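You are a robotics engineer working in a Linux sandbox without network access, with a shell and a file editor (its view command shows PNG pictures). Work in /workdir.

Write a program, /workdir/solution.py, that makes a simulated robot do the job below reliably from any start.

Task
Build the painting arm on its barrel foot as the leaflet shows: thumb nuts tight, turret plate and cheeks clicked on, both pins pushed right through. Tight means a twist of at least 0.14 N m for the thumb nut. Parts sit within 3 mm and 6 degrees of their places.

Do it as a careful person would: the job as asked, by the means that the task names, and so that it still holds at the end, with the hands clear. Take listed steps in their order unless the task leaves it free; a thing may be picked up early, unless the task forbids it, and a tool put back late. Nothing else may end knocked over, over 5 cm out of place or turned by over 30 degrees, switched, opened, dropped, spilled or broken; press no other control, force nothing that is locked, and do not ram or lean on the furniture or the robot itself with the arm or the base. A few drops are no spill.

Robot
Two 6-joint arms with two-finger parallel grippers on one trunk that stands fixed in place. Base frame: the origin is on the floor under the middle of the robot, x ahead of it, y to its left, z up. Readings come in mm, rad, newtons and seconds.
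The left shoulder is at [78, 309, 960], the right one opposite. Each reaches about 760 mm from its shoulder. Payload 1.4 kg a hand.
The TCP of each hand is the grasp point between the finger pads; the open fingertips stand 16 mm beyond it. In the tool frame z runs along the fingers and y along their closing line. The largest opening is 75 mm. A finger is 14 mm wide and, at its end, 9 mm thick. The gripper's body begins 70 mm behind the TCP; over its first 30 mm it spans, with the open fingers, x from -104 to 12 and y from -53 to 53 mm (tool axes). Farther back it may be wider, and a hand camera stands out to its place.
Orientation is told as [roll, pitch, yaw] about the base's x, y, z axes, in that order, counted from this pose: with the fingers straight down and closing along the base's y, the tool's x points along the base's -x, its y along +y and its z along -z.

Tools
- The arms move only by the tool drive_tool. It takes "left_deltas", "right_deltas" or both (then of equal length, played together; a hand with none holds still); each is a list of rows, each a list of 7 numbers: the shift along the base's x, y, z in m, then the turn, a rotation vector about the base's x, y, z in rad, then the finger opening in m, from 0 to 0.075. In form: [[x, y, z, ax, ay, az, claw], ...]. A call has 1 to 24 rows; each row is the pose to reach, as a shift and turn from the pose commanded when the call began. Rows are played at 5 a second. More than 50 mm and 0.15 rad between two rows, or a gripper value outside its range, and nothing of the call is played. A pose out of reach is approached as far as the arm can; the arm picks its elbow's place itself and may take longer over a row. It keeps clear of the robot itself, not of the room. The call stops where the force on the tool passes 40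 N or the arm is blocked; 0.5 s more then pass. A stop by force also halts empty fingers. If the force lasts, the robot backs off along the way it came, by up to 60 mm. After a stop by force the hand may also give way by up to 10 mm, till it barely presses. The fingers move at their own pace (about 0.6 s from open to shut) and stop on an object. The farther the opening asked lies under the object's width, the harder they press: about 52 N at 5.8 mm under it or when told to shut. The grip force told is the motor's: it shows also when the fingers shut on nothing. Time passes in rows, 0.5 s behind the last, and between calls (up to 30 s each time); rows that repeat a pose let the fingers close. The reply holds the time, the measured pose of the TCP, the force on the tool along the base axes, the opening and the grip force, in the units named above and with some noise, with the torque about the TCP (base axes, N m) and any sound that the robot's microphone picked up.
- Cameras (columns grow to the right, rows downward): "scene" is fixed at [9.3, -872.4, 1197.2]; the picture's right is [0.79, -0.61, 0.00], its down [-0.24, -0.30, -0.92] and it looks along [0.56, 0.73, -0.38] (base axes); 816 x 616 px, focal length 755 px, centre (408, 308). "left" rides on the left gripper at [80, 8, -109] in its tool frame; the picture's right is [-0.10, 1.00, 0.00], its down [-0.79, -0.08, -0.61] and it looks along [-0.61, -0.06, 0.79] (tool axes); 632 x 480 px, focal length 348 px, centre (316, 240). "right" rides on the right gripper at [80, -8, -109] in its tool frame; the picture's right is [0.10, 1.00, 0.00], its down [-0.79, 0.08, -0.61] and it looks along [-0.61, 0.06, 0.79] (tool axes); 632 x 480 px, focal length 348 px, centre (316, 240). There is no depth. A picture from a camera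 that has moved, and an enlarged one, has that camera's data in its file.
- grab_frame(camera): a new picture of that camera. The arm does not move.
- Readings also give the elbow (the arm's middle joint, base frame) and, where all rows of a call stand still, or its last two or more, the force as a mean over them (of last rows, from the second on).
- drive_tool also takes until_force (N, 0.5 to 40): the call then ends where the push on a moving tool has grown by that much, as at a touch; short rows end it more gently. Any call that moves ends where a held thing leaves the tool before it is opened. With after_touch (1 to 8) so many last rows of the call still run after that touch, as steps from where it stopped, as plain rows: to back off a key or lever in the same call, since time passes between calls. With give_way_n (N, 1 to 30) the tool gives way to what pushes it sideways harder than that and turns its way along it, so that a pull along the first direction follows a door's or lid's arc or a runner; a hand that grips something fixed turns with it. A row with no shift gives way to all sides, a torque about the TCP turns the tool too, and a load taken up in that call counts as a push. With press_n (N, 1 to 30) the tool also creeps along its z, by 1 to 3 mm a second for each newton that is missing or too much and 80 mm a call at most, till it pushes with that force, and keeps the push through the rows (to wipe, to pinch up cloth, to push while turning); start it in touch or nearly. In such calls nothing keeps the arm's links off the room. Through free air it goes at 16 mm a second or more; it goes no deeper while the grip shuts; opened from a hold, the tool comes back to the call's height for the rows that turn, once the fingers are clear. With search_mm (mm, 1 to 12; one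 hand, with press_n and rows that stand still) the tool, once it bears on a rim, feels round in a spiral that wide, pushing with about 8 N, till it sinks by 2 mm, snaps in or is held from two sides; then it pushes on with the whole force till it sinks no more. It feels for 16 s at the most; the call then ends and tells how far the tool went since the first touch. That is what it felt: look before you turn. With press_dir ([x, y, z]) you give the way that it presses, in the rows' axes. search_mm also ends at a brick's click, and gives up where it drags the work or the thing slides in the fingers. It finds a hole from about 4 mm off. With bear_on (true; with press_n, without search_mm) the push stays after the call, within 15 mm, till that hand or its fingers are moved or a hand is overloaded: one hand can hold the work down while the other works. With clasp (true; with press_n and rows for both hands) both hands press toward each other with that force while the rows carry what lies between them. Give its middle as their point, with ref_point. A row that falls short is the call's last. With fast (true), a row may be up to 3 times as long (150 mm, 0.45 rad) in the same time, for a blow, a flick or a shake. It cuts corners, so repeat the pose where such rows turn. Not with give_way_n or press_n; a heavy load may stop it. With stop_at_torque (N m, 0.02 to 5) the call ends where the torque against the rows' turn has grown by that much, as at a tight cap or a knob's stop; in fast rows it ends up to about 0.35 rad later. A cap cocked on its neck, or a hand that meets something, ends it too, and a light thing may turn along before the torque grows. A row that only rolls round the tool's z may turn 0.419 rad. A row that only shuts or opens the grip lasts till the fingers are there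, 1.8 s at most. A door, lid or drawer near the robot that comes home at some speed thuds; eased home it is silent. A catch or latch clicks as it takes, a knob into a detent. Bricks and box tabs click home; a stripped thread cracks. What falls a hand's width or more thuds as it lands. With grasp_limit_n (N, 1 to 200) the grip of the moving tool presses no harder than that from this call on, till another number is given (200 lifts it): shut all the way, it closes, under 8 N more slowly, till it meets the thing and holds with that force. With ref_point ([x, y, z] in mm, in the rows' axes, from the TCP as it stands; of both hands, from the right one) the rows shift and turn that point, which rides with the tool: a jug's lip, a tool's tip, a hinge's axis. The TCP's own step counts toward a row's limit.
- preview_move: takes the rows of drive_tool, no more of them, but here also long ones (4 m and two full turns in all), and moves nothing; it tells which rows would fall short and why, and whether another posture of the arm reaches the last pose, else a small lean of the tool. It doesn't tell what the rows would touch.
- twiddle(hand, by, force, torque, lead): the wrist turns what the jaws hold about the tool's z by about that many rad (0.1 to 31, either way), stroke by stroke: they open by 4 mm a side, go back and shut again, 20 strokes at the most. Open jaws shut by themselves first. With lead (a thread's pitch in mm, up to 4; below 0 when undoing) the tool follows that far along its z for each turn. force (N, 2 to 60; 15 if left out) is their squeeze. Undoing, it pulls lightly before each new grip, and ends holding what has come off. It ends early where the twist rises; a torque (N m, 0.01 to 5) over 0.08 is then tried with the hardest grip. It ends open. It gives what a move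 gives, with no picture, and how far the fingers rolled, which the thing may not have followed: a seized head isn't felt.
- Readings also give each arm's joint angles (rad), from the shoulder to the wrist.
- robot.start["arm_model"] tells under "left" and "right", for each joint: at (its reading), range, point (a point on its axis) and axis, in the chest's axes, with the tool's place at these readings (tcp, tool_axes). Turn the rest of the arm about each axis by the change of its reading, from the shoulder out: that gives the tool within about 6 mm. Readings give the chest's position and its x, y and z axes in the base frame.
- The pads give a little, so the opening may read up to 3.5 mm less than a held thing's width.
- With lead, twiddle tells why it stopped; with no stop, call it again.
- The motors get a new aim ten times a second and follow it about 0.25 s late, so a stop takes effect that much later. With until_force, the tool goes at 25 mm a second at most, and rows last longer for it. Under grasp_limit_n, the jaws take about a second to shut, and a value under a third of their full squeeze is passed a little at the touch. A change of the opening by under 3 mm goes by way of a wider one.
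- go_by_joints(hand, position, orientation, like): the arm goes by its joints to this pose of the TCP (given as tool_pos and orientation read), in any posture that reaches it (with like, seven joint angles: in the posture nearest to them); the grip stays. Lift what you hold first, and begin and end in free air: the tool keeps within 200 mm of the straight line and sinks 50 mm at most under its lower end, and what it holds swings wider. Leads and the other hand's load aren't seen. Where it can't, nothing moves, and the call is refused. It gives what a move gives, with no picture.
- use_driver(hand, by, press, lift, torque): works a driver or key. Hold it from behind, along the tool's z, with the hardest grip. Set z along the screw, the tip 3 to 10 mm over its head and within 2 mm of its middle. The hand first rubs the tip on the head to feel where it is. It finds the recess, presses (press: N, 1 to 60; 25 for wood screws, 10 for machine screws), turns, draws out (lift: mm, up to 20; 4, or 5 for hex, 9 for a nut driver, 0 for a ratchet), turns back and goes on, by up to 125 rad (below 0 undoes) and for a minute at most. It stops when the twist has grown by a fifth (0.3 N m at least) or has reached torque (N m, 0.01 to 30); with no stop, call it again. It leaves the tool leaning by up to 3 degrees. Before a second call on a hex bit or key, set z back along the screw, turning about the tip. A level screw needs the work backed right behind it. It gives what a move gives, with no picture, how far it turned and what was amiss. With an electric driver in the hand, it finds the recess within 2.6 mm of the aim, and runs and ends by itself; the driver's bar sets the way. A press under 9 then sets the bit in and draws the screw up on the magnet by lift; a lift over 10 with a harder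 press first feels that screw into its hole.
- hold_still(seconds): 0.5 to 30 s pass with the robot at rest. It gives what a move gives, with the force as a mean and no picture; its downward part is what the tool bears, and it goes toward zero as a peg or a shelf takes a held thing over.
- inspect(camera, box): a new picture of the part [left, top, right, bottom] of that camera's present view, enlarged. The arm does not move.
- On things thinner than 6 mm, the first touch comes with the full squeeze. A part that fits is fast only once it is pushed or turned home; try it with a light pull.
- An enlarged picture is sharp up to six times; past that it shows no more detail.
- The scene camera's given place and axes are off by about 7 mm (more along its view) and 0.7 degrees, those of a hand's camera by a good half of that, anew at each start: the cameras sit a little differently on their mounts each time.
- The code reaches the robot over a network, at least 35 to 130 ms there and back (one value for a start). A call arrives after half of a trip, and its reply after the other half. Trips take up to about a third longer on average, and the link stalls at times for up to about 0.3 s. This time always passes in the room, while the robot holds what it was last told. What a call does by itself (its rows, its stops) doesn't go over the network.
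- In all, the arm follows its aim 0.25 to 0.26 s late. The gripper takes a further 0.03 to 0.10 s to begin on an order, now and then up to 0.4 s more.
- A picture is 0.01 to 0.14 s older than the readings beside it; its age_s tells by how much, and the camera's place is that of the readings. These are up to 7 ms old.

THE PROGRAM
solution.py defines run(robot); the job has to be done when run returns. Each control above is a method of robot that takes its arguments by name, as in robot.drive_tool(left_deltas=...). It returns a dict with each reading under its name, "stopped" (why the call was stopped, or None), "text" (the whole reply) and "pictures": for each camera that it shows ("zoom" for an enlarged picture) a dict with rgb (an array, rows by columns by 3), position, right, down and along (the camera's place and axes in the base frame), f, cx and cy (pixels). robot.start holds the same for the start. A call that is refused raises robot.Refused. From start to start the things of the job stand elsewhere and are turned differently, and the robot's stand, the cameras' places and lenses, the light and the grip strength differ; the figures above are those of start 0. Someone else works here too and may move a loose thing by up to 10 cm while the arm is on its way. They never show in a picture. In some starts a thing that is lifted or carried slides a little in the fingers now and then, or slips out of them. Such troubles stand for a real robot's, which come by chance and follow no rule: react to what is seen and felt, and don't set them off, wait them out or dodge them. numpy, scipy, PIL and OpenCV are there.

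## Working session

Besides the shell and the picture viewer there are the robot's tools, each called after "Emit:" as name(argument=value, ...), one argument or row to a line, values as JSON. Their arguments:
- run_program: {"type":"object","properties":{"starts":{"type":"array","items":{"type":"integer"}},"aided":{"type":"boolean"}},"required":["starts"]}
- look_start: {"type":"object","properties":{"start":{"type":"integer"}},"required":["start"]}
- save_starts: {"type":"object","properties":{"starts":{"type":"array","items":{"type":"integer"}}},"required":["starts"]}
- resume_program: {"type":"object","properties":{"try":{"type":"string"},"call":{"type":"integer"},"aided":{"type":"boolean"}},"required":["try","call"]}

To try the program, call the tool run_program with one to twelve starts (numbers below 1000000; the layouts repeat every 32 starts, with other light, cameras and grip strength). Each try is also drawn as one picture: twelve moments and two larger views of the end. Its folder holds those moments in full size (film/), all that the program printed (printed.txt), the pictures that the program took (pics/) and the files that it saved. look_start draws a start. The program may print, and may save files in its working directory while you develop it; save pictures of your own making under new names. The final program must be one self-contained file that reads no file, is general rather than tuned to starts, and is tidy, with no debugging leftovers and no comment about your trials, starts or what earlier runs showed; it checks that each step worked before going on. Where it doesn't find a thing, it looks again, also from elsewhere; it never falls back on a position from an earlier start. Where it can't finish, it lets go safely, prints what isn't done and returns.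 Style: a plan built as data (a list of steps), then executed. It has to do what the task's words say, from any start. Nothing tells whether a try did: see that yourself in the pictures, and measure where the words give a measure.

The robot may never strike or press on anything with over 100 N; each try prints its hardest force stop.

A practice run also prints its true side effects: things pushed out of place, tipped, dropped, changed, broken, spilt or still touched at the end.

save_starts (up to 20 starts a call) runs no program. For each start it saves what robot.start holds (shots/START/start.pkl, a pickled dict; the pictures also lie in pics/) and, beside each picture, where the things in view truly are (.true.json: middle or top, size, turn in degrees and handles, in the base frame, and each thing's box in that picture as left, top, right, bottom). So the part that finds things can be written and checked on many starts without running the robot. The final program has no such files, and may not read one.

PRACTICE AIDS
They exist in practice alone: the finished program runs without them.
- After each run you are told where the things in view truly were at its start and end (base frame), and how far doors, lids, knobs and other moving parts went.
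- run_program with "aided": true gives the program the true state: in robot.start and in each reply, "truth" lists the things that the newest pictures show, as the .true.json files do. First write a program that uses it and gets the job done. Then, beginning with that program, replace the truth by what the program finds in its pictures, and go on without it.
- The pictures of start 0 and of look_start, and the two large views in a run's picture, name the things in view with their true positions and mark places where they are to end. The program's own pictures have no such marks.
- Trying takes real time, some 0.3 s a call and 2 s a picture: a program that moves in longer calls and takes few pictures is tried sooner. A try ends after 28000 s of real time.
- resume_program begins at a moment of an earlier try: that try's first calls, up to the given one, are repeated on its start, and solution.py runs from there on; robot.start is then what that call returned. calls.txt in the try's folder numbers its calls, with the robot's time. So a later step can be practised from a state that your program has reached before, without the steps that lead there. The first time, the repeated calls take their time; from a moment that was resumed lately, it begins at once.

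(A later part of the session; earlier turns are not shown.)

```bash
cd /workdir; cat src/60_bench.py src/65_scout.py
```

```text
# ---------------------------------------------------------------- the bench: what is known, moves and looks

SIGHT = vec(-np.sin(20 * DEG), 0, np.cos(20 * DEG))
STIFFNESS = 1.7    # N for each mm that the command lies beyond a touch


class Trouble(Exception):
    """Something did not go as planned."""


class Bench:
    def __init__(self, robot):
        self.robot, self.arms, self.casts = robot, [], {}
        self.scene = self.furniture = None
        self.fitted = {"barrel": Part(BARREL, pose(), spread(0.2, 0.1))}
        self.parts, self.lost, self.shunned = [self.fitted["barrel"]], [], []

    def call(self, tool, **arguments):
        reply = getattr(self.robot, tool)(**arguments)
        for arm in self.arms:
            if arm.hand + "_joint angles" in reply:
                arm.take(reply)
        self.follow_loads()
        return reply

    def follow_loads(self):
        for arm in self.arms:
            if arm.load:
                arm.load.T = arm.tool() @ arm.load.in_hand

    def lose(self, part):
        log("LOST", name_of(part.kind), part.T)  # DEV
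        self.parts.remove(part)
        self.lost.append(part)
        self.fitted = {name: other for name, other in self.fitted.items() if other is not part}

    def loose(self):
        return [p for p in self.parts if p not in self.fitted.values() and all(p is not arm.load for arm in self.arms)]

    def bodies(self, but=None):
        return [(MAT, pose()), (STANDS, pose()), *[(p.shape, p.T) for p in self.parts if p is not but]]

    def landmarks(self):
        return [(MAT, pose()), (BARREL.shape, self.fitted["barrel"].T)]

    def room(self, but=None):
        return Room(self.bodies(but) + self.furniture)

    # ---- moves

    def drive(self, arm, path, opening=None, dwell=0, **options):
        """Drives through the joint readings, a row each, dwells for some rows, and returns the last reply."""
        arm.opening = arm.opening if opening is None else float(np.clip(opening, 0, WIDEST))
        poses = [limb_poses(arm.side, q)[3] for q in path]
        poses += [poses[-1] if poses else arm.aim] * dwell
        if not np.isfinite(poses).all():
            raise Trouble("the move would leave the arm's reach")
        while poses:
            moves = itertools.takewhile(lambda m: norm(m[3:]) < 2.4, (gap(arm.aim, T) for T in poses[:24]))
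            rows = [[*(m[:3] / 1000).tolist(), *m[3:].tolist(), arm.opening / 1000] for m in moves]
            reply = self.call("drive_tool", **{arm.hand + "_deltas": rows}, **options)
            arm.aim, poses = poses[len(rows) - 1], poses[len(rows):]
            short = "out of reach" in reply["text"]
            if short or reply["stopped"] or "press_n" in options:
                arm.forget_aim()
                poses = []
            arm.synced = getattr(arm, "synced", 0) and not (reply["stopped"] or "press_n" in options)  # DEV
            self.check_load(arm, reply)
            if short:
                raise Trouble("the arm could not get there")
        return reply

    def check_load(self, arm, reply):
        part = arm.load
        if part:
            part.clicked |= "snap" in reply.get("heard", "")
            if "left the tool" in (reply["stopped"] or "") or arm.width < arm.opening + 2:
                arm.load = None
                self.lose(part)
                raise Trouble("the part slipped out of the fingers")

    def through(self, arm, poses, **options):
        """Moves the tool through these poses, a row each."""
        path = np.array([arm.joints(T) for T in poses])
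        if not leeway(path).min() > 0.02:
            raise Trouble("the move would leave the arm's reach")
        return self.drive(arm, path, dwell=0 if options else 2, **options)

    def straight(self, arm, goal, step=15.0, **options):
        start = arm.aimed()
        move, count = gap(start, goal), int(pieces(start, goal, step)) + 1
        return self.through(arm, [nudged(start, move * k / count) for k in range(1, count + 1)], **options)

    def glide(self, arm, goal, step=12.0):
        """A straight move through free air."""
        if self.straight(arm, goal, step)["stopped"]:
            raise Trouble("the arm was stopped")
        arm.check_aim()

    def grip(self, arm, opening):
        self.drive(arm, [], opening, 1)

    def press(self, arm, way, force, rows, path=(), **options):
        """Lets the tool creep along the way till it pushes with that force, takes it along the path, and eases off."""
        ends = [limb_poses(arm.side, arm.joints(shifted(arm.aimed(), far * way)))[3][:3, 3] for far in (0, 10)]
        along = unit(ends[1] - ends[0])
        path = [joints_for(arm.side, arm.aim)] * rows + [arm.joints(T) for T in path]
        reply = self.drive(arm, path, press_n=force, press_dir=along.tolist(), **options)
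        if not reply["stopped"]:
            arm.aim = shifted(arm.aim, along * np.clip(-arm.force @ along, 0, 25) / STIFFNESS)
            self.straight(arm, arm.tool(), 6)
            arm.aim_checks = 0
        return reply

    def travel(self, arm, goal, opening=None):
        """Moves the tool to the goal over the things on the table."""
        q, opening = arm.joints(goal), arm.width if arm.load or opening is None else min(opening, WIDEST)
        room = self.room(arm.load)
        route = leeway(q) > 0.03 and (room.route(arm, q, opening) or room.route(arm, q, opening, ROOMY))
        if not route:
            raise Trouble("there is no free way for the arm")
        for via, opening in route:
            if self.drive(arm, joint_line(arm, arm.q, via, 26 if arm.load else 36)[1:], opening, 1)["stopped"]:
                raise Trouble("the arm was stopped on its way")
            arm.check_aim()
        resync(self, arm)  # DEV

    def park(self, arm):
        goal = arm.tool(PARKED)
        if norm(gap(arm.tool(), goal)[:3]) > 60:
            self.travel(arm, goal)

    def take_up(self, arm):
        for other in self.arms:
            if other is not arm:
                self.park(other)

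    def viewpoint(self, arm, focus, distance, roll=0.0):
        """A tool pose from which the hand's camera looks down on the focus past the fingers; None if there is none."""
        x, y, _ = focus - arm.shoulder()
        room = self.room(arm.load)
        for share, pitch in itertools.product((1, 0.5, 0), sorted(np.arange(-40, 61, 10) * DEG, key=abs)):
            R = rz(np.arctan2(y, x)) @ ry(-pitch) @ rz(share * roll) @ DOWN
            T = pose(focus - R @ (distance * SIGHT + arm.mount[:3, 3]), R)
            q = arm.joints(T)
            if (leeway(q) > 0.12 and 0.55 < q[2] < 2.0 and arm.side * put(inv(arm.chest), T[:3, 3])[1] < 100
                    and room.takes_path(arm, np.array([q]), WIDE, [WIDEST]) and room.passable(arm, T, WIDEST)):
                return T
        return None

    # ---- looks

    def picture(self, camera, box=None):
        reply = self.call("inspect", camera=camera, box=box) if box else self.call("grab_frame", camera=camera)
        return reply["pictures"]["zoom" if box else camera]

    def blockers(self, camera):
        return [body for arm in self.arms for body in arm.bodies()[:3 if arm.hand == camera else None]]

    def view(self, picture, camera, T):
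        view = View(picture, T, self.blockers(camera))
        view.cast = self.casts.get(camera)
        return view

    def enlarged(self, camera, wide, focus, size):
        """A closer view of that many mm around the focus."""
        half = np.clip(wide.f * size / wide.depth(focus) / wide.size[1], 1 / 6, 1) * wide.size / 2
        middle = wide.pixel(focus).clip(half, wide.size - half)
        return self.view(self.picture(camera, [*(middle - half).tolist(), *(middle + half).tolist()]), camera, wide.T)

    def scene_view(self, focus=None, size=0):
        if focus is None:
            return self.view(self.picture("scene"), "scene", self.scene.T)
        return self.enlarged("scene", self.scene, focus, size)

    def look(self, arm, *closer):
        """The hand camera's views, wide and of each (focus, size). The arm learns from them where it is."""
        picture = self.picture(arm.hand)
        if pieces(picture_pose(picture), arm.read @ arm.told_mount, 0.5) > 1:
            self.call("hold_still", seconds=0.5)
            picture = self.picture(arm.hand)
        expected, cov = arm.camera()
        wide, bodies, prior = self.view(picture, arm.hand, expected), self.bodies(), 3 * cov + spread(0.5, 0.1)
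        unsure = np.trace(levered(cov, wide.on_level(wide.middle * (1, 0.5)) - wide.eye)[:2, :2]) > 25
        if unsure and square_to_grid(wide):
            step_to_grid(wide)
            fit_camera([wide], spread(1.5, 0.4), bodies, self.landmarks()[:1])
            (best, shift), (second, _) = cell_scores(wide, self.landmarks(), 2)[:2]
            wide.T, prior, unsure = shifted(wide.T, shift), spread(1.5, 0.4), best < 1.25 * second
        fit = fit_camera([wide], prior, bodies, self.landmarks())
        log("look", arm.hand, unsure, fit.score, fit.support, gap(expected, wide.T), np.trace(cov[:3, :3]) ** 0.5)  # DEV
        if unsure or fit.score < 0.25 or fit.support < 12:
            wide.T = expected
        else:
            self.casts.setdefault(arm.hand, wide.cast)
            arm.learn(wide.T, 2 * fit.cov + spread(0.1, 0.03))
            self.follow_loads()
            wide.blockers = self.blockers(arm.hand)
        return [wide, *(self.enlarged(arm.hand, wide, *c) for c in closer)]

    def watch(self, arm, focus, size):
        """Views of the focus by the hand's camera and the fixed one."""
        wide, close = self.look(arm, (focus, size))
        return [close, self.scene_view(focus, size), wide]

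    def visit(self, arm, stations, distance, *closer):
        """The views from above each (focus, roll) that the arm can get to; it ends parked."""
        views = []
        self.take_up(arm)
        for focus, roll in stations:
            goal = self.viewpoint(arm, focus, distance, roll)
            if goal is not None:
                self.travel(arm, goal, WIDEST)
                views += self.look(arm, *closer)
        self.park(arm)
        return views

    def refit(self, part, views, *doubts, others=(), least=0.2):
        """Fits the part to the views, from its pose and the other poses with each doubt, and keeps a good fit."""
        sights = sights_of(views, self.bodies(part), part.centre, part.shape.radius * (2 if len(others) else 1) + 8)
        fits = [fit_shape(part.shape, T, part.cov + doubt, sights) for T in (part.T, *others) for doubt in doubts]
        fit = max(fits, key=lambda f: f.score - 0.02 * min(fits.index(f), 2))
        log("refit", name_of(part.kind), [(f.score, gap(part.T, f.T)) for f in fits], fit.support, fit.doubt())  # DEV
        if fit.score < least:
            return False
        part.T, part.cov = fit.T, 2 * fit.cov
        return True


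# ---------------------------------------------------------------- knowing where the parts are

SWEEP = ((-20, 130, 0), (-120, 130, 1.2), (-130, 330, 0), (-30, 300, -1.2), (110, 330, 0), (110, 100, 0))
CLOSER_SWEEP = ((-150, 40, 0.8), (-170, 200, -0.8), (-140, 400, 0.8), (0, 420, -0.8), (0, 220, 0.8), (150, 380, 0.8),
                (160, 200, -0.8), (150, 20, 0.8))


class Scout(Bench):
    def set_up(self):
        """Finds the mat, and places the cameras and the arms on it."""
        start = self.robot.start
        picture = start["pictures"]["scene"]
        T = find_mat(picture)
        if T is None:
            picture = self.picture("scene")
            T = find_mat(picture)
        if T is None:
            raise Trouble("the mat is not to be seen")
        told = picture_pose(picture)
        origin = np.r_[(told @ inv(T) + shifted(told, -T[:3, 3]))[:2, 3] / 2, MAT_HEIGHT]
        chest = pose(start["chest position"] - origin)
        self.furniture = [(TRUNK, chest), (CLOTH, pose()), (LEAFLET, pose((190, 0, 0)))]
        for hand in SIDES:
            self.arms.append(arm := Arm(hand, chest, None))
            arm.take(start)
            arm.forget_aim()
            arm.told_mount = inv(arm.read) @ picture_pose(start["pictures"][hand])
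            arm.mount = true_mount([View(start["pictures"][hand], arm.told_mount)], arm.told_mount)
        self.parts += [Part(s.kind, pose(s.home), spread((0.5, 0.5, 0.3), (0.3, 0.3, 1)), handled=True)
                       for s in PLAN if s.home]
        self.lost += sorted((Part(s.kind, None, None) for s in PLAN if not s.home), key=lambda p: -p.kind.bulk)
        for arm in self.arms:
            self.park(arm)
        self.scene = self.view(self.picture("scene"), "scene", T)
        views = [self.scene, self.scene_view(30 * EZ, 170), *self.scene_tiles()]
        fit_camera(views, spread(1.5, 0.15), self.bodies(), self.landmarks(), 4)
        self.casts["scene"] = self.scene.cast
        views += self.sweep(SWEEP, 330)
        self.furniture[0] = TRUNK, pose(np.mean([arm.base()[:3, 3] for arm in self.arms], 0))
        self.find(views)
        self.review()

    def scene_tiles(self):
        return [self.scene_view(vec(x, y, 0), 260) for x in (-110, 90) for y in (-310, -40, 240)]

    def sweep(self, stations, distance):
        """Each hand's views of its half of the table."""
        return [view for arm in self.arms for view in self.visit(
            arm, [(vec(x, -20 - y * arm.side, 0), roll * arm.side) for x, y, roll in stations], distance)]

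    def views_round(self, point):
        arms = sorted(self.arms, key=lambda arm: norm(arm.shoulder() - point))
        stations = [(point + (0, -50, 0), 1.2), (point + (50, 0, 0), 0), (point + (0, 50, 0), -1.2)]
        return [*self.visit(arms[0], stations, 280), *self.visit(arms[1], stations[1:2], 300), self.scene_view(point, 260)]

    def search(self):
        """Looks for the lost parts: round where they were last, then all over the table."""
        last_seen = [part.centre * (1, 1, 0) for part in self.lost if part.T is not None]
        views = []
        for more in (lambda: [view for point in last_seen for view in self.views_round(point)],
                     lambda: self.sweep(CLOSER_SWEEP, 270) + self.scene_tiles(), lambda: self.sweep(SWEEP, 330)):
            views += more()
            self.find(views)
            if not self.lost:
                return
        raise Trouble("a part is not to be found")

    def find(self, views):
        """Looks in the views for each lost part."""
        if not views:
            return
        colours = {part.kind.colour for part in self.lost}
        spots, raised_spots = blobs(views, self.bodies() + [(CLOTH, pose())], colours), {}
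        if any(part.handled for part in self.lost):
            raised_spots = blobs_on_top(views, self.bodies(), colours)
        for part in list(self.lost):
            best = None
            if part.T is not None and self.refit(part, views, spread(1, 2), others=part.bound_for, least=0.36):
                self.found(part)
                continue
            for spot in spots[part.kind.colour] + raised_spots.get(part.kind.colour, []):
                taken = any(p.shape.distance(put(inv(p.T), [spot]))[0] < 4 for p in self.parts)
                if not taken and not (best and best.score > 0.33):
                    fit = recognise(part.kind, spot, views, self.bodies())
                    log("find", name_of(part.kind), spot, fit and (fit.score, fit.support, fit.T))  # DEV
                    best = fit if fit and (not best or fit.score > best.score) else best
            if best and best.score > 0.27:
                part.T, part.cov = best.T, 4 * best.cov + lying_doubt(0.5, 1, best.tipped)
                self.found(part)

    def found(self, part):
        log("FOUND", name_of(part.kind), part.T)  # DEV
        part.clarity = 0.0
        self.lost.remove(part)
        self.parts.append(part)
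        foot = max(self.furniture[-1][1][0, 3], put(part.T, part.shape.hull)[:, 0].max() + 8)
        self.furniture[-1] = LEAFLET, pose(foot * EX)

    def likeness(self, part, view):
        """How well the view bears out the part's pose; None if it doesn't show enough of it."""
        sights = clearest([view], self.bodies(part), part.centre, part.shape.radius + 5)
        fit = sights and fit_shape(part.shape, part.T, part.cov + spread(0.4, 0.7), sights, 2, 120)
        return fit.score if fit and sum(len(p.J) for p in fit.probes) > 25 else None

    def review(self):
        """Checks with the fixed camera that the loose parts still lie where they did."""
        view = self.scene_view()
        for part in self.loose():
            clarity = self.likeness(part, view)
            if clarity is not None and clarity < 0.6 * part.clarity:
                close = self.likeness(part, self.scene_view(part.centre, 2 * part.shape.radius + 40))
                log("REVIEW", name_of(part.kind), part.clarity, clarity, close)  # DEV
                if close is not None and close < min(0.27, 0.7 * part.clarity):
                    self.lose(part)
                part.clarity = clarity
            part.clarity = part.clarity or clarity or 0.0
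```

```bash
cd /workdir; cat src/40_room.py src/45_find.py; sed -n 108,185p src/20_kit.py
```

```text
# ---------------------------------------------------------------- room to move

MARGINS, MAP_CELLS = (1.0, 3.0, 7.0, 14.0, 14.0), (1.0, 1.5, 3.0, 4.0, 4.0)
FLOORS = np.r_[np.add(MARGINS[:4], TABLE), 45]    # the last map also leaves room for things that have been moved
MAP_LOW, MAP_HIGH = vec(-700, -760), vec(460, 760)
TIGHT, ROOMY, WIDE = (0, 1, 2), (1, 2, 3), (4, 4, 4)


@functools.lru_cache(300)
def tops(shape, place, level):
    """The heights of a placed shape, grown by a margin, as (slices, patch) pieces of a map."""
    T, margin, cell, patches = np.reshape(place, (4, 4)), MARGINS[level], MAP_CELLS[level], []
    for solid in shape.solids:
        normals, corners = solid.normals @ T[:3, :3].T, put(T, solid.corners)[:, :2]
        low, high = ((np.clip(c, MAP_LOW, MAP_HIGH) - MAP_LOW) // cell
                     for c in (corners.min(0) - margin - cell, corners.max(0) + margin + cell))
        x, y = (MAP_LOW[k] + (np.arange(low[k], high[k]) + 0.5) * cell for k in (0, 1))
        top, bottom = np.full((2, len(x), len(y)), vec(1e4, -1e4)[:, None, None], np.float32)
        for n, d in zip(normals, solid.offsets - normals @ T[:3, 3] - margin):
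            z = -(n[0] * x[:, None] + n[1] * y + d) / (n[2] if abs(n[2]) > 1e-4 else 1e-4)
            np.minimum(top, z, top) if n[2] >= -1e-4 else np.maximum(bottom, z, bottom)
        patches.append((tuple(map(slice, low.astype(int), high.astype(int))), np.where(top > bottom, top, TABLE)))
    return patches


class Room:
    """The space above a set of bodies, as height maps with narrower and wider margins."""

    def __init__(self, bodies):
        self.bodies, self.maps = bodies, {}

    def heights(self, level):
        if level not in self.maps:
            size = ((MAP_HIGH - MAP_LOW) // MAP_CELLS[level]).astype(int)
            heights = self.maps[level] = np.full(size, FLOORS[level], np.float32)
            for shape, T in self.bodies:
                for where, patch in tops(shape, tuple(T.ravel()), level):
                    np.maximum(heights[where], patch, heights[where])
        return self.maps[level]

    def headroom(self, points, level):
        heights = self.heights(level)
        i, j = (((points[..., k] - MAP_LOW[k]) / MAP_CELLS[level]).astype(np.int32).clip(0, heights.shape[k] - 1)
                for k in (0, 1))
        return points[..., 2] - heights[i, j]

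    def takes(self, poses, points, level):
        """For each pose, whether the points that ride on it are all in the free."""
        rows, points = poses[:, :3].astype(np.float32), np.c_[points, np.ones(len(points))].T.astype(np.float32)
        return np.concatenate([self.headroom((rows[k:k + 200] @ points).swapaxes(1, 2), level).min(1) > 0
                               for k in range(0, len(rows), 200)] + [np.zeros(0, bool)])

    def takes_hand(self, tools, openings, levels, rough=False):
        """For each tool pose, whether the hand has room with its fingers that far open."""
        free, halves = np.ones(len(tools), bool), np.minimum(np.reshape(openings, (-1, 1)), WIDEST) / 2
        for shape, step, level, side in ((FINGER_TIP, 3.5, levels[0], 1), (FINGER_TIP, 3.5, levels[0], -1),
                                         (PALM, 11, levels[2], 0), (LENS, 11, levels[2], 0),
                                         (FINGER_ROOT, 6, levels[1], 1), (FINGER_ROOT, 6, levels[1], -1)):
            poses = shifted(tools, side * halves * tools[:, :3, 1])[free]
            free[free] = self.takes(poses, (shape.hull if rough else shape.cover(step)) * (1, side or 1, 1), level)
        return free

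    def takes_path(self, arm, path, levels, openings):
        """Whether the arm, with what it holds, can pass through these joint readings."""
        limbs = np.array([limb_poses(arm.side, q) for q in path])
        ends = [arm.tool(path[k]) @ inv(arm.base() @ limbs[k, 3]) for k in (0, -1)]
        tools = np.array([(ends[0] + share * (ends[1] - ends[0])) @ arm.base() @ T
                          for share, T in zip(np.linspace(0, 1, len(path)), limbs[:, 3])])
        return (all(self.takes_hand(tools, opening, levels).all() for opening in openings)
                and all(self.takes(arm.base() @ limbs[:, k], LIMBS[k].cover(20), 3).all() for k in (1, 2))
                and (not arm.load or self.takes(tools @ arm.load.in_hand, arm.load.shape.cover(4), levels[0]).all()))

    def exits(self, arm, q, opening):
        """Ways up into the open from these joint readings: (height, joint readings to pass)."""
        found = []
        for back in (0, 40):
            out = arm.joints(backed(arm.tool(q), back)) if back else q
            if back and not (leeway(out) > 0.04 and self.takes_path(arm, np.array([out]), TIGHT, [opening])):
                break
            for lift in (0, 30, 60, 100, 150, 220):
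                up = raised(arm, out, lift)
                if up is not None and (not lift or self.takes_path(arm, joint_line(arm, out, up)[1:], TIGHT, [opening])):
                    found.append((lift + back, [out] * bool(back) + [up] * bool(lift)))
            if len(found) > 2 or arm.load:
                break
        return found

    def route(self, arm, goal, opening, levels=WIDE):
        """The legs (joint readings, opening) of a way to the goal, as low as is safe; None if there is none."""
        pairs = sorted(itertools.product(self.exits(arm, arm.q, arm.width), self.exits(arm, goal, opening)),
                       key=lambda pair: pair[0][0] + pair[1][0])
        for detour in ([], [PARKED]):
            for (_, out), (_, back_in) in pairs:
                down = [*detour, *back_in[::-1], goal]
                across = [[arm.q, *out][-1], *down[:len(detour) + 1]]
                if all(self.takes_path(arm, joint_line(arm, a, b), levels, {arm.width, opening})
                       for a, b in itertools.pairwise(across)):
                    return [(q, None) for q in out] + [(q, None if arm.load else opening) for q in down]
        return None

    def passable(self, arm, tool, opening, load=None):
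        """Whether the arm has a way from its parking place to the tool's pose."""
        q = arm.joints(tool)
        return leeway(q) > 0.04 and self.route(arm.imagined(PARKED, opening, load), q, opening) is not None


def pieces(A, B, step):
    """In how many steps of that length a move between two poses is made; a turn counts at an arm of 300 mm."""
    move = gap(A, B)
    return max(norm(move[:3]), 300 * norm(move[3:])) / step


def joint_line(arm, a, b, step=12.0):
    tools = [limb_poses(arm.side, q)[3] for q in np.linspace(a, b, 7)]
    return np.linspace(a, b, int(6 * max(pieces(A, B, step) for A, B in zip(tools, tools[1:]))) + 2)


def raised(arm, q, lift):
    """The joint readings with the tool that much higher, and nearer to the shoulder if need be."""
    T = arm.tool(q)
    inward = unit((arm.shoulder() - T[:3, 3]) * (1, 1, 0))
    for share in (0, 0.3, 0.6, 1, -0.3):
        up = arm.joints(shifted(T, lift * (EZ + share * inward))) if lift else q
        if leeway(up) > 0.04 or not lift:
            return up
    return None


# ---------------------------------------------------------------- finding loose parts

COLOURS = {  # ranges of hue (degrees), saturation and brightness
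    "red": ((-25, 8), (0.55, 9), (2.5, 9)), "orange": ((-70, -45), (0.5, 9), (3, 9)),
    "brass": ((-88, -70), (0.5, 9), (3, 9)), "wood": ((-80, -42), (0.13, 0.45), (4.2, 9)),
    "blue": ((90, 130), (0.45, 9), (2.5, 9)), "green": ((-165, -125), (0.45, 9), (3, 9)),
    "pink": ((0, 30), (0.2, 0.5), (4.3, 9)), "dark": ((-180, 180), (0, 0.3), (0, 4.25)),
    "white": ((-180, 180), (0, 0.085), (4.25, 9))}
TIPS = layer(list(itertools.product(range(-28, 29, 4), repeat=2)), 0) * DEG
VOXEL = vec(5, 5, 7)
SEARCHED = np.stack(np.meshgrid(np.arange(-225, 240, VOXEL[0]), np.arange(-500, 460, VOXEL[1]),
                                np.arange(-7, 50, VOXEL[2]), indexing="ij"), -1)


def coloured(view, colour):
    """Where the view shows the colour. White counts only near edges, for the table is white as well."""
    if colour not in view.masks:
        redness, blueness = np.moveaxis(view.tint[..., :2] - view.colour_cast(), 2, 0)
        values = (np.arctan2(blueness, redness) / DEG, np.hypot(redness, blueness), view.tint[..., 2])
        mask = np.all([(low <= v) & (v <= high) for v, (low, high) in zip(values, COLOURS[colour])], 0)
        if colour == "white":
            reach = np.ones((int(view.f * 9 / norm(view.eye - view.on_level(view.size * (0.5, 0.3)))) | 1,) * 2)
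            mask &= cv2.morphologyEx(view.tint[..., 2], cv2.MORPH_GRADIENT, reach) > 0.2
        view.masks[colour] = mask.astype(np.uint8)
    return view.masks[colour]


def open_ground(view, bodies):
    """Where the view is not taken up by the bodies."""
    size = (view.size // 5).astype(int)
    uv = (np.stack(np.meshgrid(*map(np.arange, size)), -1).reshape(-1, 2) + 0.5) * view.size / size
    free = ~hidden_by(placed(view.blockers + bodies, 2.0), view.eye, view.on_level(uv, 3.0))
    return cv2.resize(free.reshape(size[::-1]).astype(np.uint8), view.rgb.shape[1::-1], interpolation=cv2.INTER_NEAREST)


def peaks(share, places, least, most):
    """The middles of the highest patches in a map of the places, the highest first."""
    found = []
    while share.max() > least and len(found) < most:
        top = np.unravel_index(share.argmax(), share.shape)
        labels = ndimage.label(share > 0.7 * share.max())[0]
        patch = places[labels == labels[top]]
        patch = patch[norm(patch - places[top], axis=1) < 40, :]
        found.append(patch.mean(0))
        share[cKDTree(patch[:, :2]).query(places[:, :, 0, :2], distance_upper_bound=16)[0] < 16] = 0
    return found


def blobs(views, bodies, colours):
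    """For each colour, the middles of the small spaces that most views show in it, the surest first."""
    points, weights = SEARCHED.reshape(-1, 3), []
    seen, hits = np.zeros(len(points)), {colour: np.zeros(len(points)) for colour in colours}
    for view in views:
        index = np.flatnonzero(view.shows(points))
        u, v = view.pixel(points[index]).astype(int).T
        weights.append(open_ground(view, bodies) / np.float32(sum(norm(o.eye - view.eye) < 1 for o in views) ** 0.4))
        seen[index] += weights[-1][v, u]
        for colour in colours:
            hits[colour][index] += weights[-1][v, u] * coloured(view, colour)[v, u]
    found, by_the_cloth = {}, (SEARCHED[..., 0] > 145) & (SEARCHED[..., 1] > 260)
    for colour in colours:
        share = (hits[colour] / (seen + 0.5) * (seen > 1.2)).reshape(SEARCHED.shape[:3])
        share = ndimage.gaussian_filter(share, (0.7, 0.7, 0.5), mode="nearest")
        share -= ndimage.grey_opening(share, (13, 13, 1) if colour in ("wood", "green") else (8, 8, 1))
        share *= np.where((SEARCHED[..., 0] > (240 if colour == "red" else 192)) | by_the_cloth, 0.5, 1)
        found[colour] = peaks(share * (1 - SEARCHED[..., 2] / 250), SEARCHED, 0.15, 10)
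    if "white" in colours:
        found["white"] = eyelets(views, weights) + found["white"]
    return found


def blobs_on_top(views, bodies, colours):
    """The same for the spaces just over the barrel and what has been built on it."""
    places = np.stack(np.meshgrid(np.arange(-90, 91, 3.0), np.arange(-120, 100, 3.0), (4.0, 9.0, 14.0), indexing="ij"), -1)
    places[..., 2] -= Room(bodies).headroom(places * (1, 1, 0), 0)
    points = places.reshape(-1, 3)
    seen, hits = np.zeros(len(points)), {colour: np.zeros(len(points)) for colour in colours}
    for view in views:
        index = np.flatnonzero(view.shows(points) & (points[:, 2] > 20))
        index = index[~hidden_by(view.obstacles(bodies, 80 * EZ, 180), view.eye, points[index])]
        u, v = view.pixel(points[index]).astype(int).T
        seen[index] += 1
        for colour in colours:
            hits[colour][index] += coloured(view, colour)[v, u]
    shares = {colour: (hits[colour] / (seen + 0.5) * (seen > 1)).reshape(places.shape[:3]) for colour in colours}
    return {colour: peaks(ndimage.gaussian_filter(share, (1, 1, 0)), places, 0.3, 5) for colour, share in shares.items()}


def eyelets(views, weights):
    """The middles of upright spacers: where the views show a dark hole in a bright ring."""
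    places = np.stack(np.meshgrid(np.arange(-225, 240, 1.3), np.arange(-500, 460, 1.3), (0.0, 12.0), indexing="ij"), -1)
    ring = np.zeros((9, 9), np.uint8)
    ring[[0, 4, 8, 4, 1, 1, 7, 7], [4, 0, 4, 8, 1, 7, 1, 7]] = 1
    hits, seen = np.zeros((2, *places.shape[:3]))
    for (view, weight), k in itertools.product(zip(views, weights), (0, 1)):
        uv = view.pixel(places[:, :, k])
        light, weight = sample(view.tint[..., 2], uv), sample(np.pad(weight[1:-1, 1:-1], 1), uv)
        hits[..., k] += weight * (cv2.erode(light, ring) - light).clip(0, 0.3)
        seen[..., k] += weight
    return peaks(hits / (seen + 1), places - 6 * EZ, 0.04, 6)


def laid(kind, T, ground, tips):
    """The part let down from T onto the ground, with that of the tips in which it lies lowest: (pose, tipped)."""
    middle = put(T, kind.middle)
    points = (put(T, kind.shape.cover(5)) - middle) @ Rotation.from_rotvec(tips).as_matrix().swapaxes(1, 2)
    heights = -ground.headroom(points + middle * (1, 1, 0), 0).min(1) - MARGINS[0]
    best = (heights + 1.5 * norm(tips, axis=1)).argmin()
    return nudged(T, np.r_[0, 0, heights[best] - middle[2], tips[best]], middle), tips[best].any()


def ways_to_lie(kind, rest, spot, ground):
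    """The poses with this side up in which the part's coloured middle is over the spot: [(pose, tipped)]."""
    found = []
    for yaw in np.arange(0, 359 / kind.symmetry(rest), min(20, 900 / kind.shape.radius)) * DEG:
        T = pose(R=rz(yaw)) @ rest
        T = shifted(T, (spot - put(T, kind.tinted.mean(0))) * (1, 1, 0))
        around = (put(T, kind.shape.cover(5)) - put(T, kind.middle)) * (1.15, 1.15, 0)
        floor = -ground.headroom(around + put(T, kind.middle) * (1, 1, 0), 0) - MARGINS[0]
        found += [(shifted(T, level * EZ), False) for level in {0, TABLE, floor.max().round()}
                  if (np.abs(floor - level) < 1).mean() > 0.35]
        if np.ptp(floor) > 1:
            axis = np.cross(unit((floor - floor.mean()).clip(-6, 6) @ around), EZ)
            found += [laid(kind, T, ground, tips) for tips in (TIPS, 12 * DEG * axis[None], 24 * DEG * axis[None])]
    return found


def overlaps(kind, poses, spot, sights):
    """For each pose, how well the outline of the part's coloured piece matches the patches of that colour."""
    shares, corners = np.zeros(len(poses)), np.array([put(T, kind.tinted_corners) for T in poses])
    for view, _ in sights:
        scale = 24 * view.depth(spot) / view.f / (norm(np.ptp(kind.tinted_corners, axis=0)) / 2 + 5)
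        window = view.pixel(spot) + (np.stack(np.meshgrid(range(48), range(48)), -1) - 24) / scale
        patch = sample(coloured(view, kind.colour), window) > 0
        for k, uv in enumerate((view.pixel(corners) - view.pixel(spot)) * scale + 24):
            drawn = cv2.fillConvexPoly(np.zeros((48, 48), np.uint8), cv2.convexHull(np.rint(uv).astype(np.int32)), 1)
            shares[k] += (drawn & patch).sum() / max((drawn | patch).sum(), 1)
    return shares / len(sights)


def lying_doubt(shift, turn, tipped):
    return spread((shift, shift, 0.6 * shift), 0.7 * turn) if tipped else spread((shift, shift, 0.3), (0.4, 0.4, turn))


def colour_match(kind, T, sights):
    """How well the views bear out the part's colours at that pose, from 0 to 1."""
    def share(points, *colours):
        return np.mean([np.max([sample(coloured(view, c), view.pixel(put(T, points))) for c in colours], 0)
                        for view, _ in sights])

    if kind.colour == "red":
        return np.sqrt(share(kind.tinted, "red") * share(kind.untinted, "dark", "red"))
    return max(share(kind.tinted, kind.colour), 0.5 * (kind.colour == "white"))


def clearest(views, bodies, spot, radius, count=4):
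    """The views that show the ball round the spot best, one for each standpoint, as (view, obstacles)."""
    around, ranked, chosen = np.r_[np.eye(3), -np.eye(3)[:2]], [], []
    for view in views:
        if view.shows(spot + 6 * around, 5).all():
            obstacles = view.obstacles(bodies, spot, radius)
            shown = 1 - hidden_by(obstacles, view.eye, spot + 9 * around + 4 * EZ).mean()
            whole = view.shows(spot + 0.7 * radius * around).all()
            if shown > 0.3:
                ranked.append((norm(view.eye - spot) / view.f / shown ** 2 * (1 if whole else 2), view, obstacles))
    for _, view, obstacles in sorted(ranked, key=lambda entry: entry[0]):
        if all(norm(view.eye - other.eye) > 30 for other, _ in chosen):
            chosen.append((view, obstacles))
    return chosen[:count]


def recognise(kind, spot, views, bodies):
    """The best fit of a part of this kind whose coloured middle is near the spot; None if there is none."""
    ground, guesses = Room(bodies), []
    sights = clearest(views, bodies, spot, norm(kind.shape.hull - kind.tinted.mean(0), axis=1).max() + 5)
    for ways in filter(None, (ways_to_lie(kind, rest, spot, ground) for rest, _ in kind.rests if sights)):
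        matches = vec(*[colour_match(kind, T, sights) for T, _ in ways])
        matches *= (matches > 0.2) * (0.2 + overlaps(kind, [T for T, _ in ways], spot, sights))
        guesses += [(matches[k] * 0.97 ** rank, *ways[k]) for rank, k in enumerate(np.argsort(-matches)[:8])]
    guesses.sort(key=lambda guess: -guess[0])
    fits = [judged(kind, T, tipped, 3.5, sights, ground, 60) for match, T, tipped in guesses[:18] if match > 0.4 * guesses[0][0]]
    fits = [judged(kind, fit.T, fit.tipped, 1.5, sights, ground, 200) for fit in sorted(fits, key=lambda f: -f.score)[:3]]
    best = max(fits, key=lambda fit: fit.score, default=None)
    return best and (right_way_round(kind, best, sights, ground) if best.score > 0.15 else best)


def judged(kind, T, tipped, doubt, sights, ground, most):
    """A fit whose score takes in the colours, and whether the part would lie so."""
    fit = fit_shape(kind.shape, T, lying_doubt(doubt, 3 * doubt, tipped), sights, most=most)
    sunk = np.abs(ground.headroom(put(fit.T, kind.shape.cover(5)), 0).min() + MARGINS[0]) if tipped else 0
    fit.evidence = fit.support * (1 - 0.2 / max(fit.score, 0.01))
    fit.score *= (0.6 + 0.4 * colour_match(kind, fit.T, sights)) * fit.support / (fit.support + 20)
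    fit.tipped, fit.score = tipped, fit.score - 0.01 * min(sunk, 8)
    return fit


def right_way_round(kind, fit, sights, ground):
    """Of the half turns that give the part much the same outline, the one that the most edges bear out."""
    fits = [judged(kind, fit.T @ flip, fit.tipped, 1.2, sights, ground, 2000) for flip in kind.flips]
    log("flips", [(f.score, f.evidence) for f in fits])  # DEV
    return max(fits, key=lambda f: f.evidence)

@dataclass(eq=False)
class Part:
    """One part: its pose, the covariance of that, and its pose in the tool's frame while it is held."""
    kind: Kind
    T: np.ndarray
    cov: np.ndarray | None
    in_hand: np.ndarray | None = None
    settling: np.ndarray | None = None    # the pose in the hand that it may yet turn to, if it is held askew
    bound_for: tuple = ()    # the places that it may fall into if it is dropped
    clarity: float = 0.0    # how well the fixed camera last showed it there
    handled: bool = False
    stuck: bool = False
    clicked: bool = False

    @property
    def shape(self):
        return self.kind.shape

    @property
    def centre(self):
        return put(self.T, self.shape.centre)


SERVO = Kind(
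    "red",
    [box(-9.85, 9.85, -9.9, 29.9, 30.4, 39.1), box(-9.85, 9.85, -16.9, 36.9, 28, 30.4),
     box(-9.85, 9.85, -9.9, 29.9, 0, 28), turned(0, 0, [(5.5, 39.1), (5.5, 50.9)]),
     np.r_[box(-3.85, 3.85, -3.85, 3.85, 50.9, 58.2), layer(rect(-2.65, 2.65, -2.65, 2.65), 59.8)]],
    through(rect(-5.2, 24.9, 6.6, 20.9), -9.85, 9.85, 0),
    across(EX, 20, (0, 12, 35), (0, 12, 37), (0, 22, 35), (0, 0, 35), (0, 10, 24)) + across(EY, 40, (0, 10, 18))
    + by_the_tips(EY, 53.8, (0, 10, 29.2), (2, 10, 30), (-2, 10, 30))
    + at_a_pinch(EY, 40, (0, 10, 39), (0, 10, 10)) + at_a_pinch(EX, 20, (0, 10, 10))
    + at_a_pinch(EZ, 39.1, (0, 21, 19.5), (4, 21, 19.5), (-4, 21, 19.5)),
    tinted=slice(2))
BATTERY = Kind(
    "orange", [box(-13, 13, -8.45, 8.45, 0, 45.9), *mirrored(turned(6.4, 0, [(2.95, 45.9), (2.95, 48.3)]), 0)],
    [mark(rect(-10, 10, 23.3, 35), s * 8.45, 1, s, 0.4) for s in (1, -1)],
    across(EX, 26, (0, 0, 36), (0, 0, 40), (0, 0, 28)) + across(EY, 17, (0, 0, 36), (0, 0, 40), (0, 0, 28))
    + at_a_pinch(EX, 26, (0, 2, 22), (0, 2, 12)) + at_a_pinch(EY, 17, (4, 0, 22), (4, 0, 12))
    + at_a_pinch(EZ, 48.3, (0, 0, 24.15), (3, 0, 24.15), (0, 3, 24.15)),
    turns(2), tinted=slice(1))
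SPACER = Kind("white", [turned(0, 0, [(7.45, 0), (7.45, 11.9)])], through(circle(0, 0, 3.35), 0, 11.9),
              across(EY, 15, (0, 0, 6), (0, 0, 8)) + by_the_tips(EY, 15, (2, 0, 8)) + at_a_pinch(EZ, 12, (0, 0, 6)),
              either_way_up(turns(24), 11.9), 0.7)
BRIDGE = Kind(
    "white", [prism(np.vstack(mirrored([(52.95, 11.9), (45, 19.9)], 0, 1)), 0, 4.9)],
    [m for x, r in ((-42, 3.6), (0, 6.4), (42, 3.6)) for m in through(circle(x, 0, r), 0, 4.9)],
    across(EY, 40, *[(s * x, 0, z) for x in (23, 28, 34) for z in (2.5, 5) for s in (1, -1)])
    + by_the_tips(EY, 40, (23, 0, 7.5), (-23, 0, 7.5)) + at_a_pinch(EZ, 5, (0, 12, 2.45)),
    either_way_up(turns(2), 4.9))
NUT = Kind("brass", [turned(0, 0, [(9.65, 3), (9.65, 13)]), turned(0, 0, [(7.5, 0), (7.5, 3)])],
           through(circle(0, 0, 3.35), 0, 13),
           across(EY, 19.5, (0, 0, 8), (0, 0, 10)) + by_the_tips(EY, 19.5, (0, 0, 4.5)) + at_a_pinch(EZ, 13, (0, 0, 6.5)),
           turns(24), 0.8)
RING = Kind("green", [turned(0, 0, [(21.9, 0), (21.9, 5.9)], n=32)], through(circle(0, 0, 6.05), 0, 5.9),
            across(EY, 44, (0, 0, 3), (0, 0, 4.5)) + by_the_tips(EY, 44, (0, 0, 7), (3, 0, 7.5)),
            either_way_up(turns(24), 5.9))
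TURRET = Kind(
    "wood",
    [prism(np.vstack(mirrored([(28.5, -9.7), (24.2, -20.15), (16.1, -28.2), (5.7, -32.5), (28.5, 22.6),
                               (24.2, 33.05), (16.1, 41.15), (5.7, 45.5)], 0)), 0, 9.9)],
    [*through(rect(-4.05, 4.05, -4.05, 4.05), 0, 9.9), mark(rect(-8.4, 8.4, 12.1, 36.9), 9.9, weight=0.5),
     *[mark(slot, 9.9, weight=0.5) for slot in mirrored(rect(11.8, 18.4, 12.1, 36.9), 0)]],
    across(EX, 57, (0, 19, 6), (0, 21, 6), (0, 19, 9), (0, 6, 6)) + by_the_tips(EX, 57, (0, 6, 1))
    + [(vec(0, 6.5, z), rz(side * a * DEG)[:, 0], 57 + 21 * np.sin(a * DEG), a / 45)
       for a in (22.5, 45) for side in (1, -1) for z in (5, 8)])
CHEEK = Kind(
    "dark", [prism(np.vstack(mirrored([(17.95, 9.9), (17.95, 31.9), (8.9, 53.9)], 0)), -2.9, 2.9, 0),
             box(-2.9, 2.9, -12, 12, 0, 9.9)],
    through(circle(0, 41.8, 3.35), -2.9, 2.9, 0),
    across(EY, 36, (0, 0, 23), (0, 0, 27)) + across(EX, 6, (0, 0, 44), (0, 0, 48))
    + by_the_tips(EY, 36, (3, 0, 23), (5, 0, 25)),
    turns(2))
LINK = Kind(
    "dark", [box(-11.8, 11.8, -11.8, 11.8, 6, 88), box(-8, 8, -11.8, 11.8, 0, 6),
             *mirrored(prism([(4.25, 88), (11.8, 88), (11.8, 114), (5.1, 114), (4.25, 113)], -11.8, 11.8, 1), 0)],
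    [m for o in (circle(0, 38.2, 3.25), circle(0, 100.2, 3.25), rect(-7.2, 7.2, 56.8, 83.3))
```

```bash
cd /workdir; cat dev/stub.py; echo ------; cat dev/harness.py; echo -----; cat dev/build.py; echo ----; cat dev/lg.sh; echo ----; cat dev/ed.py; echo ---; cat dev/rp.py; ls dev; ls runs | tail -20
```

```text
import sys
sys.path.insert(0,'/workdir/dev')
from harness import *
def run(robot):
    b,mode=begin(robot)
    try:
        if mode.get('script'): exec(open('/workdir/dev/'+mode['script']).read(),{**globals(),'b':b,'mode':mode})
        else:
            lib.UPTO=mode.get("upto")
            b.build();log('DONE');print('DONE')
    except (Exception,Cap): log(traceback.format_exc());print(traceback.format_exc()[-90:])
    log('END cpu',time.process_time())
------
"""Dev harness: logging robot, checkpoints, offline replay."""
import os
os.environ.setdefault('OMP_NUM_THREADS','1');os.environ.setdefault('OPENBLAS_NUM_THREADS','1')
import lib,pickle,time,io,json,traceback,glob
from lib import *
cv2.setNumThreads(1)
STATE=dict(n=0,t=0,f=None,t0=time.process_time(),ov=0,dir='.')
def fmt(x):
    if isinstance(x,(float,np.floating)): return '%.2f'%x
    if isinstance(x,np.ndarray) and x.shape==(6,): return '[%.1f %.1f %.1f|%.1f %.1f %.1f]'%(*x[:3],*(x[3:]/DEG))
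    if isinstance(x,np.ndarray) and x.shape==(4,4): return fmt(gap(pose(),x))
    if isinstance(x,np.ndarray): return '['+' '.join('%.1f'%v for v in x.ravel())+']'
    if isinstance(x,(tuple,list)): return '('+' '.join(map(fmt,x))+')'
    return str(x)
def log(*a):
    if STATE['f'] is None: STATE['f']=open(STATE['dir']+'/log.txt','w')
    STATE['f'].write('%d '%STATE['n']+' '.join(map(fmt,a))+'\n');STATE['f'].flush()
def show(tag,views,bodies):
    os.makedirs(STATE['dir']+'/ov',exist_ok=True)
    for k,v in enumerate(views):
        cv2.imwrite(STATE['dir']+'/ov/%04d_%s_%d.jpg'%(STATE['n'],tag.replace(' ','_'),k),draw(v,bodies,'%d %s'%(STATE['n'],tag))[...,::-1],[1,90])
lib.log=log;lib.show=show
NAMED={id(v):k for k,v in vars(lib).items() if isinstance(v,(Kind,Shape))}
NAMED.update({id(v.shape):k+'.shape' for k,v in vars(lib).items() if isinstance(v,Kind)})
NAMED.update({id(v):'PLAN[%d]'%k for k,v in enumerate(PLAN)});NAMED.update({id(v):'FINGERS[%d]'%k for k,v in FINGERS.items()})
NAMED.update({id(v):'LIMBS[%d]'%k for k,v in enumerate(LIMBS)})
def slim(d): return {k:v for k,v in d.items() if k not in('lifted','tint','mat','masks')}
def unslim(v,d): v.__dict__.update(d);v.masks={};v.lifted=cv2.GaussianBlur(LIFT[v.rgb],(0,0),0.7)
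View.__getstate__=lambda s:slim(s.__dict__);View.__setstate__=unslim
class P(pickle.Pickler):
    def persistent_id(s,o): return 'None' if isinstance(o,(Logged,Replay)) else NAMED.get(id(o))
class U(pickle.Unpickler):
    def persistent_load(s,k): return eval(k,vars(lib))
def dump(o,path):
    with open(path,'wb') as f: P(f).dump(o)
def load(path): return U(open(path,'rb')).load()
def strip(r):
    r=dict(r);r['pictures']={k:{a:b for a,b in p.items() if a!='rgb'} for k,p in r.get('pictures',{}).items()};return r
import hashlib
def key(r): return hashlib.md5(repr([r.get('time_s'),r.get('right_tool_pos'),r.get('left_force')]+[(k,p['rgb'][::9,::9].sum()) for k,p in r.get('pictures',{}).items()]).encode()).hexdigest()[:12]
class Cap(BaseException): pass
class Logged:
    def __init__(s,robot,n=0):
        s.robot=robot;s.start=robot.start;s.Refused=robot.Refused;s.f=open('replies.pkl','wb');STATE['n']=n;s.truth=robot.start.get('truth',[])
        pickle.dump((n,'start',{},strip(s.start)),s.f)
    def __getattr__(s,name):
        def f(**k):
            STATE['n']+=1
            if STATE['n']>MODE.get('cap',2000): raise Cap('call cap')
            try: r=getattr(s.robot,name)(**k)
            except s.Refused as e: log('REFUSED',name,e);raise
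            STATE['key']=key(r);pickle.dump((STATE['n'],name,k,strip(r)),s.f);s.f.flush();s.truth=r.get('truth',s.truth)
            if name not in('grab_frame','inspect'):
                extra=[l for l in r['text'].split('\n') if l.strip() and l.split(':')[0] not in r and 'picture' not in l[:12]]
                if extra or r['stopped']: log('  >',name,{a:b for a,b in k.items() if 'deltas' not in a},'STOP %s'%r['stopped'] if r['stopped'] else '',' / '.join(extra)[:420])
            return r
        return f
def replies(run):
    f=open(run+'/replies.pkl','rb');o=[]
    while True:
        try: o.append(pickle.load(f))
        except EOFError: return o
@functools.cache
def pic_numbers(run):
    nums=sorted({int(os.path.basename(f).split('_')[0]) for f in glob.glob(run+'/pics/*.png')});calls=[x[0] for x in replies(run) if x[1] in('grab_frame','inspect')]
    return {0:0,**dict(zip(calls,nums[len(nums)-len(calls):]))}
def with_rgb(run,n,r):
    r=dict(r);r['pictures']={k:dict(p,rgb=cv2.imread(f'{run}/pics/{pic_numbers(run)[n]:03d}_{k}.png')[...,::-1].copy()) for k,p in r['pictures'].items()};return r
class Replay:
    Refused=KeyError
    def __init__(s,run,n=0):
        s.run=run;s.R={x[0]:x for x in replies(run)};STATE['n']=n;STATE['dir']='/workdir/view'
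        if n==0: s.start=with_rgb(run,0,s.R[0][3])
    def __getattr__(s,name):
        def f(**k):
            STATE['n']+=1;n,nm,_,r=s.R[STATE['n']]
            if nm!=name: raise SystemExit(f'replay diverged at {n}: {nm} vs {name}')
            return with_rgb(s.run,n,r)
        return f
def checkpoint(b,tag=''):
    path='ck_%d_%s.pkl'%(STATE['n'],STATE.get('key'));dump(b,path);log('CHECKPOINT',tag,'cpu %.0f'%time.process_time())
lib.checkpoint=checkpoint
def resync(b,arm):
    if MODE.get('resync') and not getattr(arm,'synced',0) and not arm.load:
        W=pose(arm.read[:3,3]-limb_poses(arm.side,arm.q)[3][:3,3])@arm.aim;arm.synced=1
        b.call('go_by_joints',hand=arm.hand,position=W[:3,3].round(1).tolist(),orientation=Rotation.from_matrix(W[:3,:3]@DOWN).as_euler('xyz').tolist())
lib.resync=resync;MODE={}
def begin(robot):
    """A fresh Builder, or the one of the checkpoint named in dev/mode.json when resumed."""
    mode=json.load(open('/workdir/dev/mode.json'));mode.update(mode.get(os.getcwd().split('start')[-1],{}));MODE.update(mode);lib.ONLY=mode.get('only');log(os.getcwd())
    if robot.start.get('time_s',1)==0: return Builder(Logged(robot)),mode
    f=sorted(glob.glob('/workdir/runs/*/ck_*_%s.pkl'%key(robot.start))) or glob.glob('/workdir/runs/%s*/ck_%d_*.pkl'%(mode['run'],mode['call']))
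    b=load(f[-1]);b.robot=Logged(robot,int(os.path.basename(f[-1]).split('_')[1]));log('resumed',f[-1]);return b,mode
name_of=lib.name_of=lambda k:NAMED[id(k)]
-----
"""Writes the self-contained program."""
import glob,re,sys
text=''.join(open(f).read().strip('\n')+'\n\n\n' for f in sorted(glob.glob('/workdir/src/[0-9]*.py')))
lines=[l.replace('#FINAL ','') for l in text.split('\n') if not l.rstrip().endswith('# DEV')]
out='\n'.join(lines).replace('except Trouble as error:\n                    if way_out','except Trouble:\n                    if way_out').rstrip('\n')+'\n'
assert not re.search(r'(?<![.\w])(log|show|checkpoint|resync|ONLY|UPTO|name_of)\(|DEV',out)
compile(out,'solution','exec');open(sys.argv[1] if sys.argv[1:] else '/workdir/solution.py','w').write(out);print(len(out.split('\n')),'lines')
----
#!/bin/bash
# lg.sh RUN [from-regex] [to-regex]: the log without the chatter
f=$(ls -d /workdir/runs/$1* | head -1)/log.txt
grep -v -e ' look ' -e ' find ' -e flips ${KEEP:+-e zzzz} $f | { [ -n "$REFIT" ] && cat || grep -v refit; } | sed -e 's/STOP stopped in/STOP/; s/the force on the tool changed by as much as was asked.*//; s/.press_dir.: \[[^]]*\]//; s/drive_tool//' | sed -n "/${2:-.}/,/${3:-END}/p" | cut -c1-${W:-210}
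----
def sub(f,a,b,n=1):
    import glob;f=glob.glob('/workdir/src/'+f+'*')[0]
    s=open(f).read();assert s.count(a)==n,(f,a,s.count(a));open(f,'w').write(s.replace(a,b))
def between(f,a,z,b):
    """Replaces from the start of a up to the start of z (None: the end)."""
    import glob;f=glob.glob('/workdir/src/'+f+'*')[0]
    s=open(f).read();assert s.count(a)==1,(f,a,s.count(a));i=s.index(a);j=len(s) if z is None else s.index(z,i+1);open(f,'w').write(s[:i]+b+s[j:])
---
"""state(run, call): the Builder replayed from the last checkpoint up to the first Trouble/divergence at or after that call."""
from harness import *
class Halt(BaseException): pass
def ck(run,call):
    run=glob.glob('/workdir/runs/'+run)[0]
    f=max((f for f in glob.glob(run+'/ck_*') if int(os.path.basename(f).split('_')[1])<=call),key=lambda f:int(os.path.basename(f).split('_')[1]))
    b=load(f);b.robot=Replay(run,int(os.path.basename(f).split('_')[1]));return b
def state(run,call):
    b=ck(run,call);lib.checkpoint=lambda *a:None;lib.show=lambda *a:None;lib.ONLY=None;lib.UPTO=None;old=lib.log
    def lg(*a):
        old(*a)
        if a[0]=='TROUBLE' and STATE['n']>=call: raise Halt
    lib.log=lg
    try: b.build()
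    except (Halt,SystemExit,KeyError) as e: print('halt',STATE['n'],repr(e))
    lib.log=old
    return b
__pycache__
body_D.pkl
build.py
cad.py
cam.py
dims.json
ed.py
err.pkl
err.py
fitcad.py
fitfinger.py
found_0.pkl
found_1.pkl
found_11.pkl
found_12.pkl
found_13.pkl
found_15.pkl
found_2.pkl
found_3.pkl
found_5.pkl
found_6.pkl
found_9.pkl
g1.py
g2.py
g3.py
harness.py
hb.py
kin.py
lg.sh
lib.py
loc0.py
loc1.py
loc2.py
mock.py
mode.json
ortho.py
ov.py
rp.py
s_body.py
s_finger.py
s_nut.py
s_rep.py
s_stair.py
s_survey.py
scenes.pkl
sheet.py
show.py
stub.py
t1.py
t_aim.py
t_aim2.py
t_body.py
t_body2.py
t_body3.py
t_col.py
t_droop.py
t_find.py
t_kal.py
t_leaf.py
t_mat.py
t_plan.py
t_rest.py
t_top.py
t_why.py
tab.py
truth.py
txt.py
019_start15
019_start9
020_start105
020_start15
020_start41
020_start73
020_start9
021_start1
021_start13
021_start15
021_start9
022_start0
022_start12
022_start13
022_start2
022_start3
022_start4
022_start7
023_start13
023_start2
```

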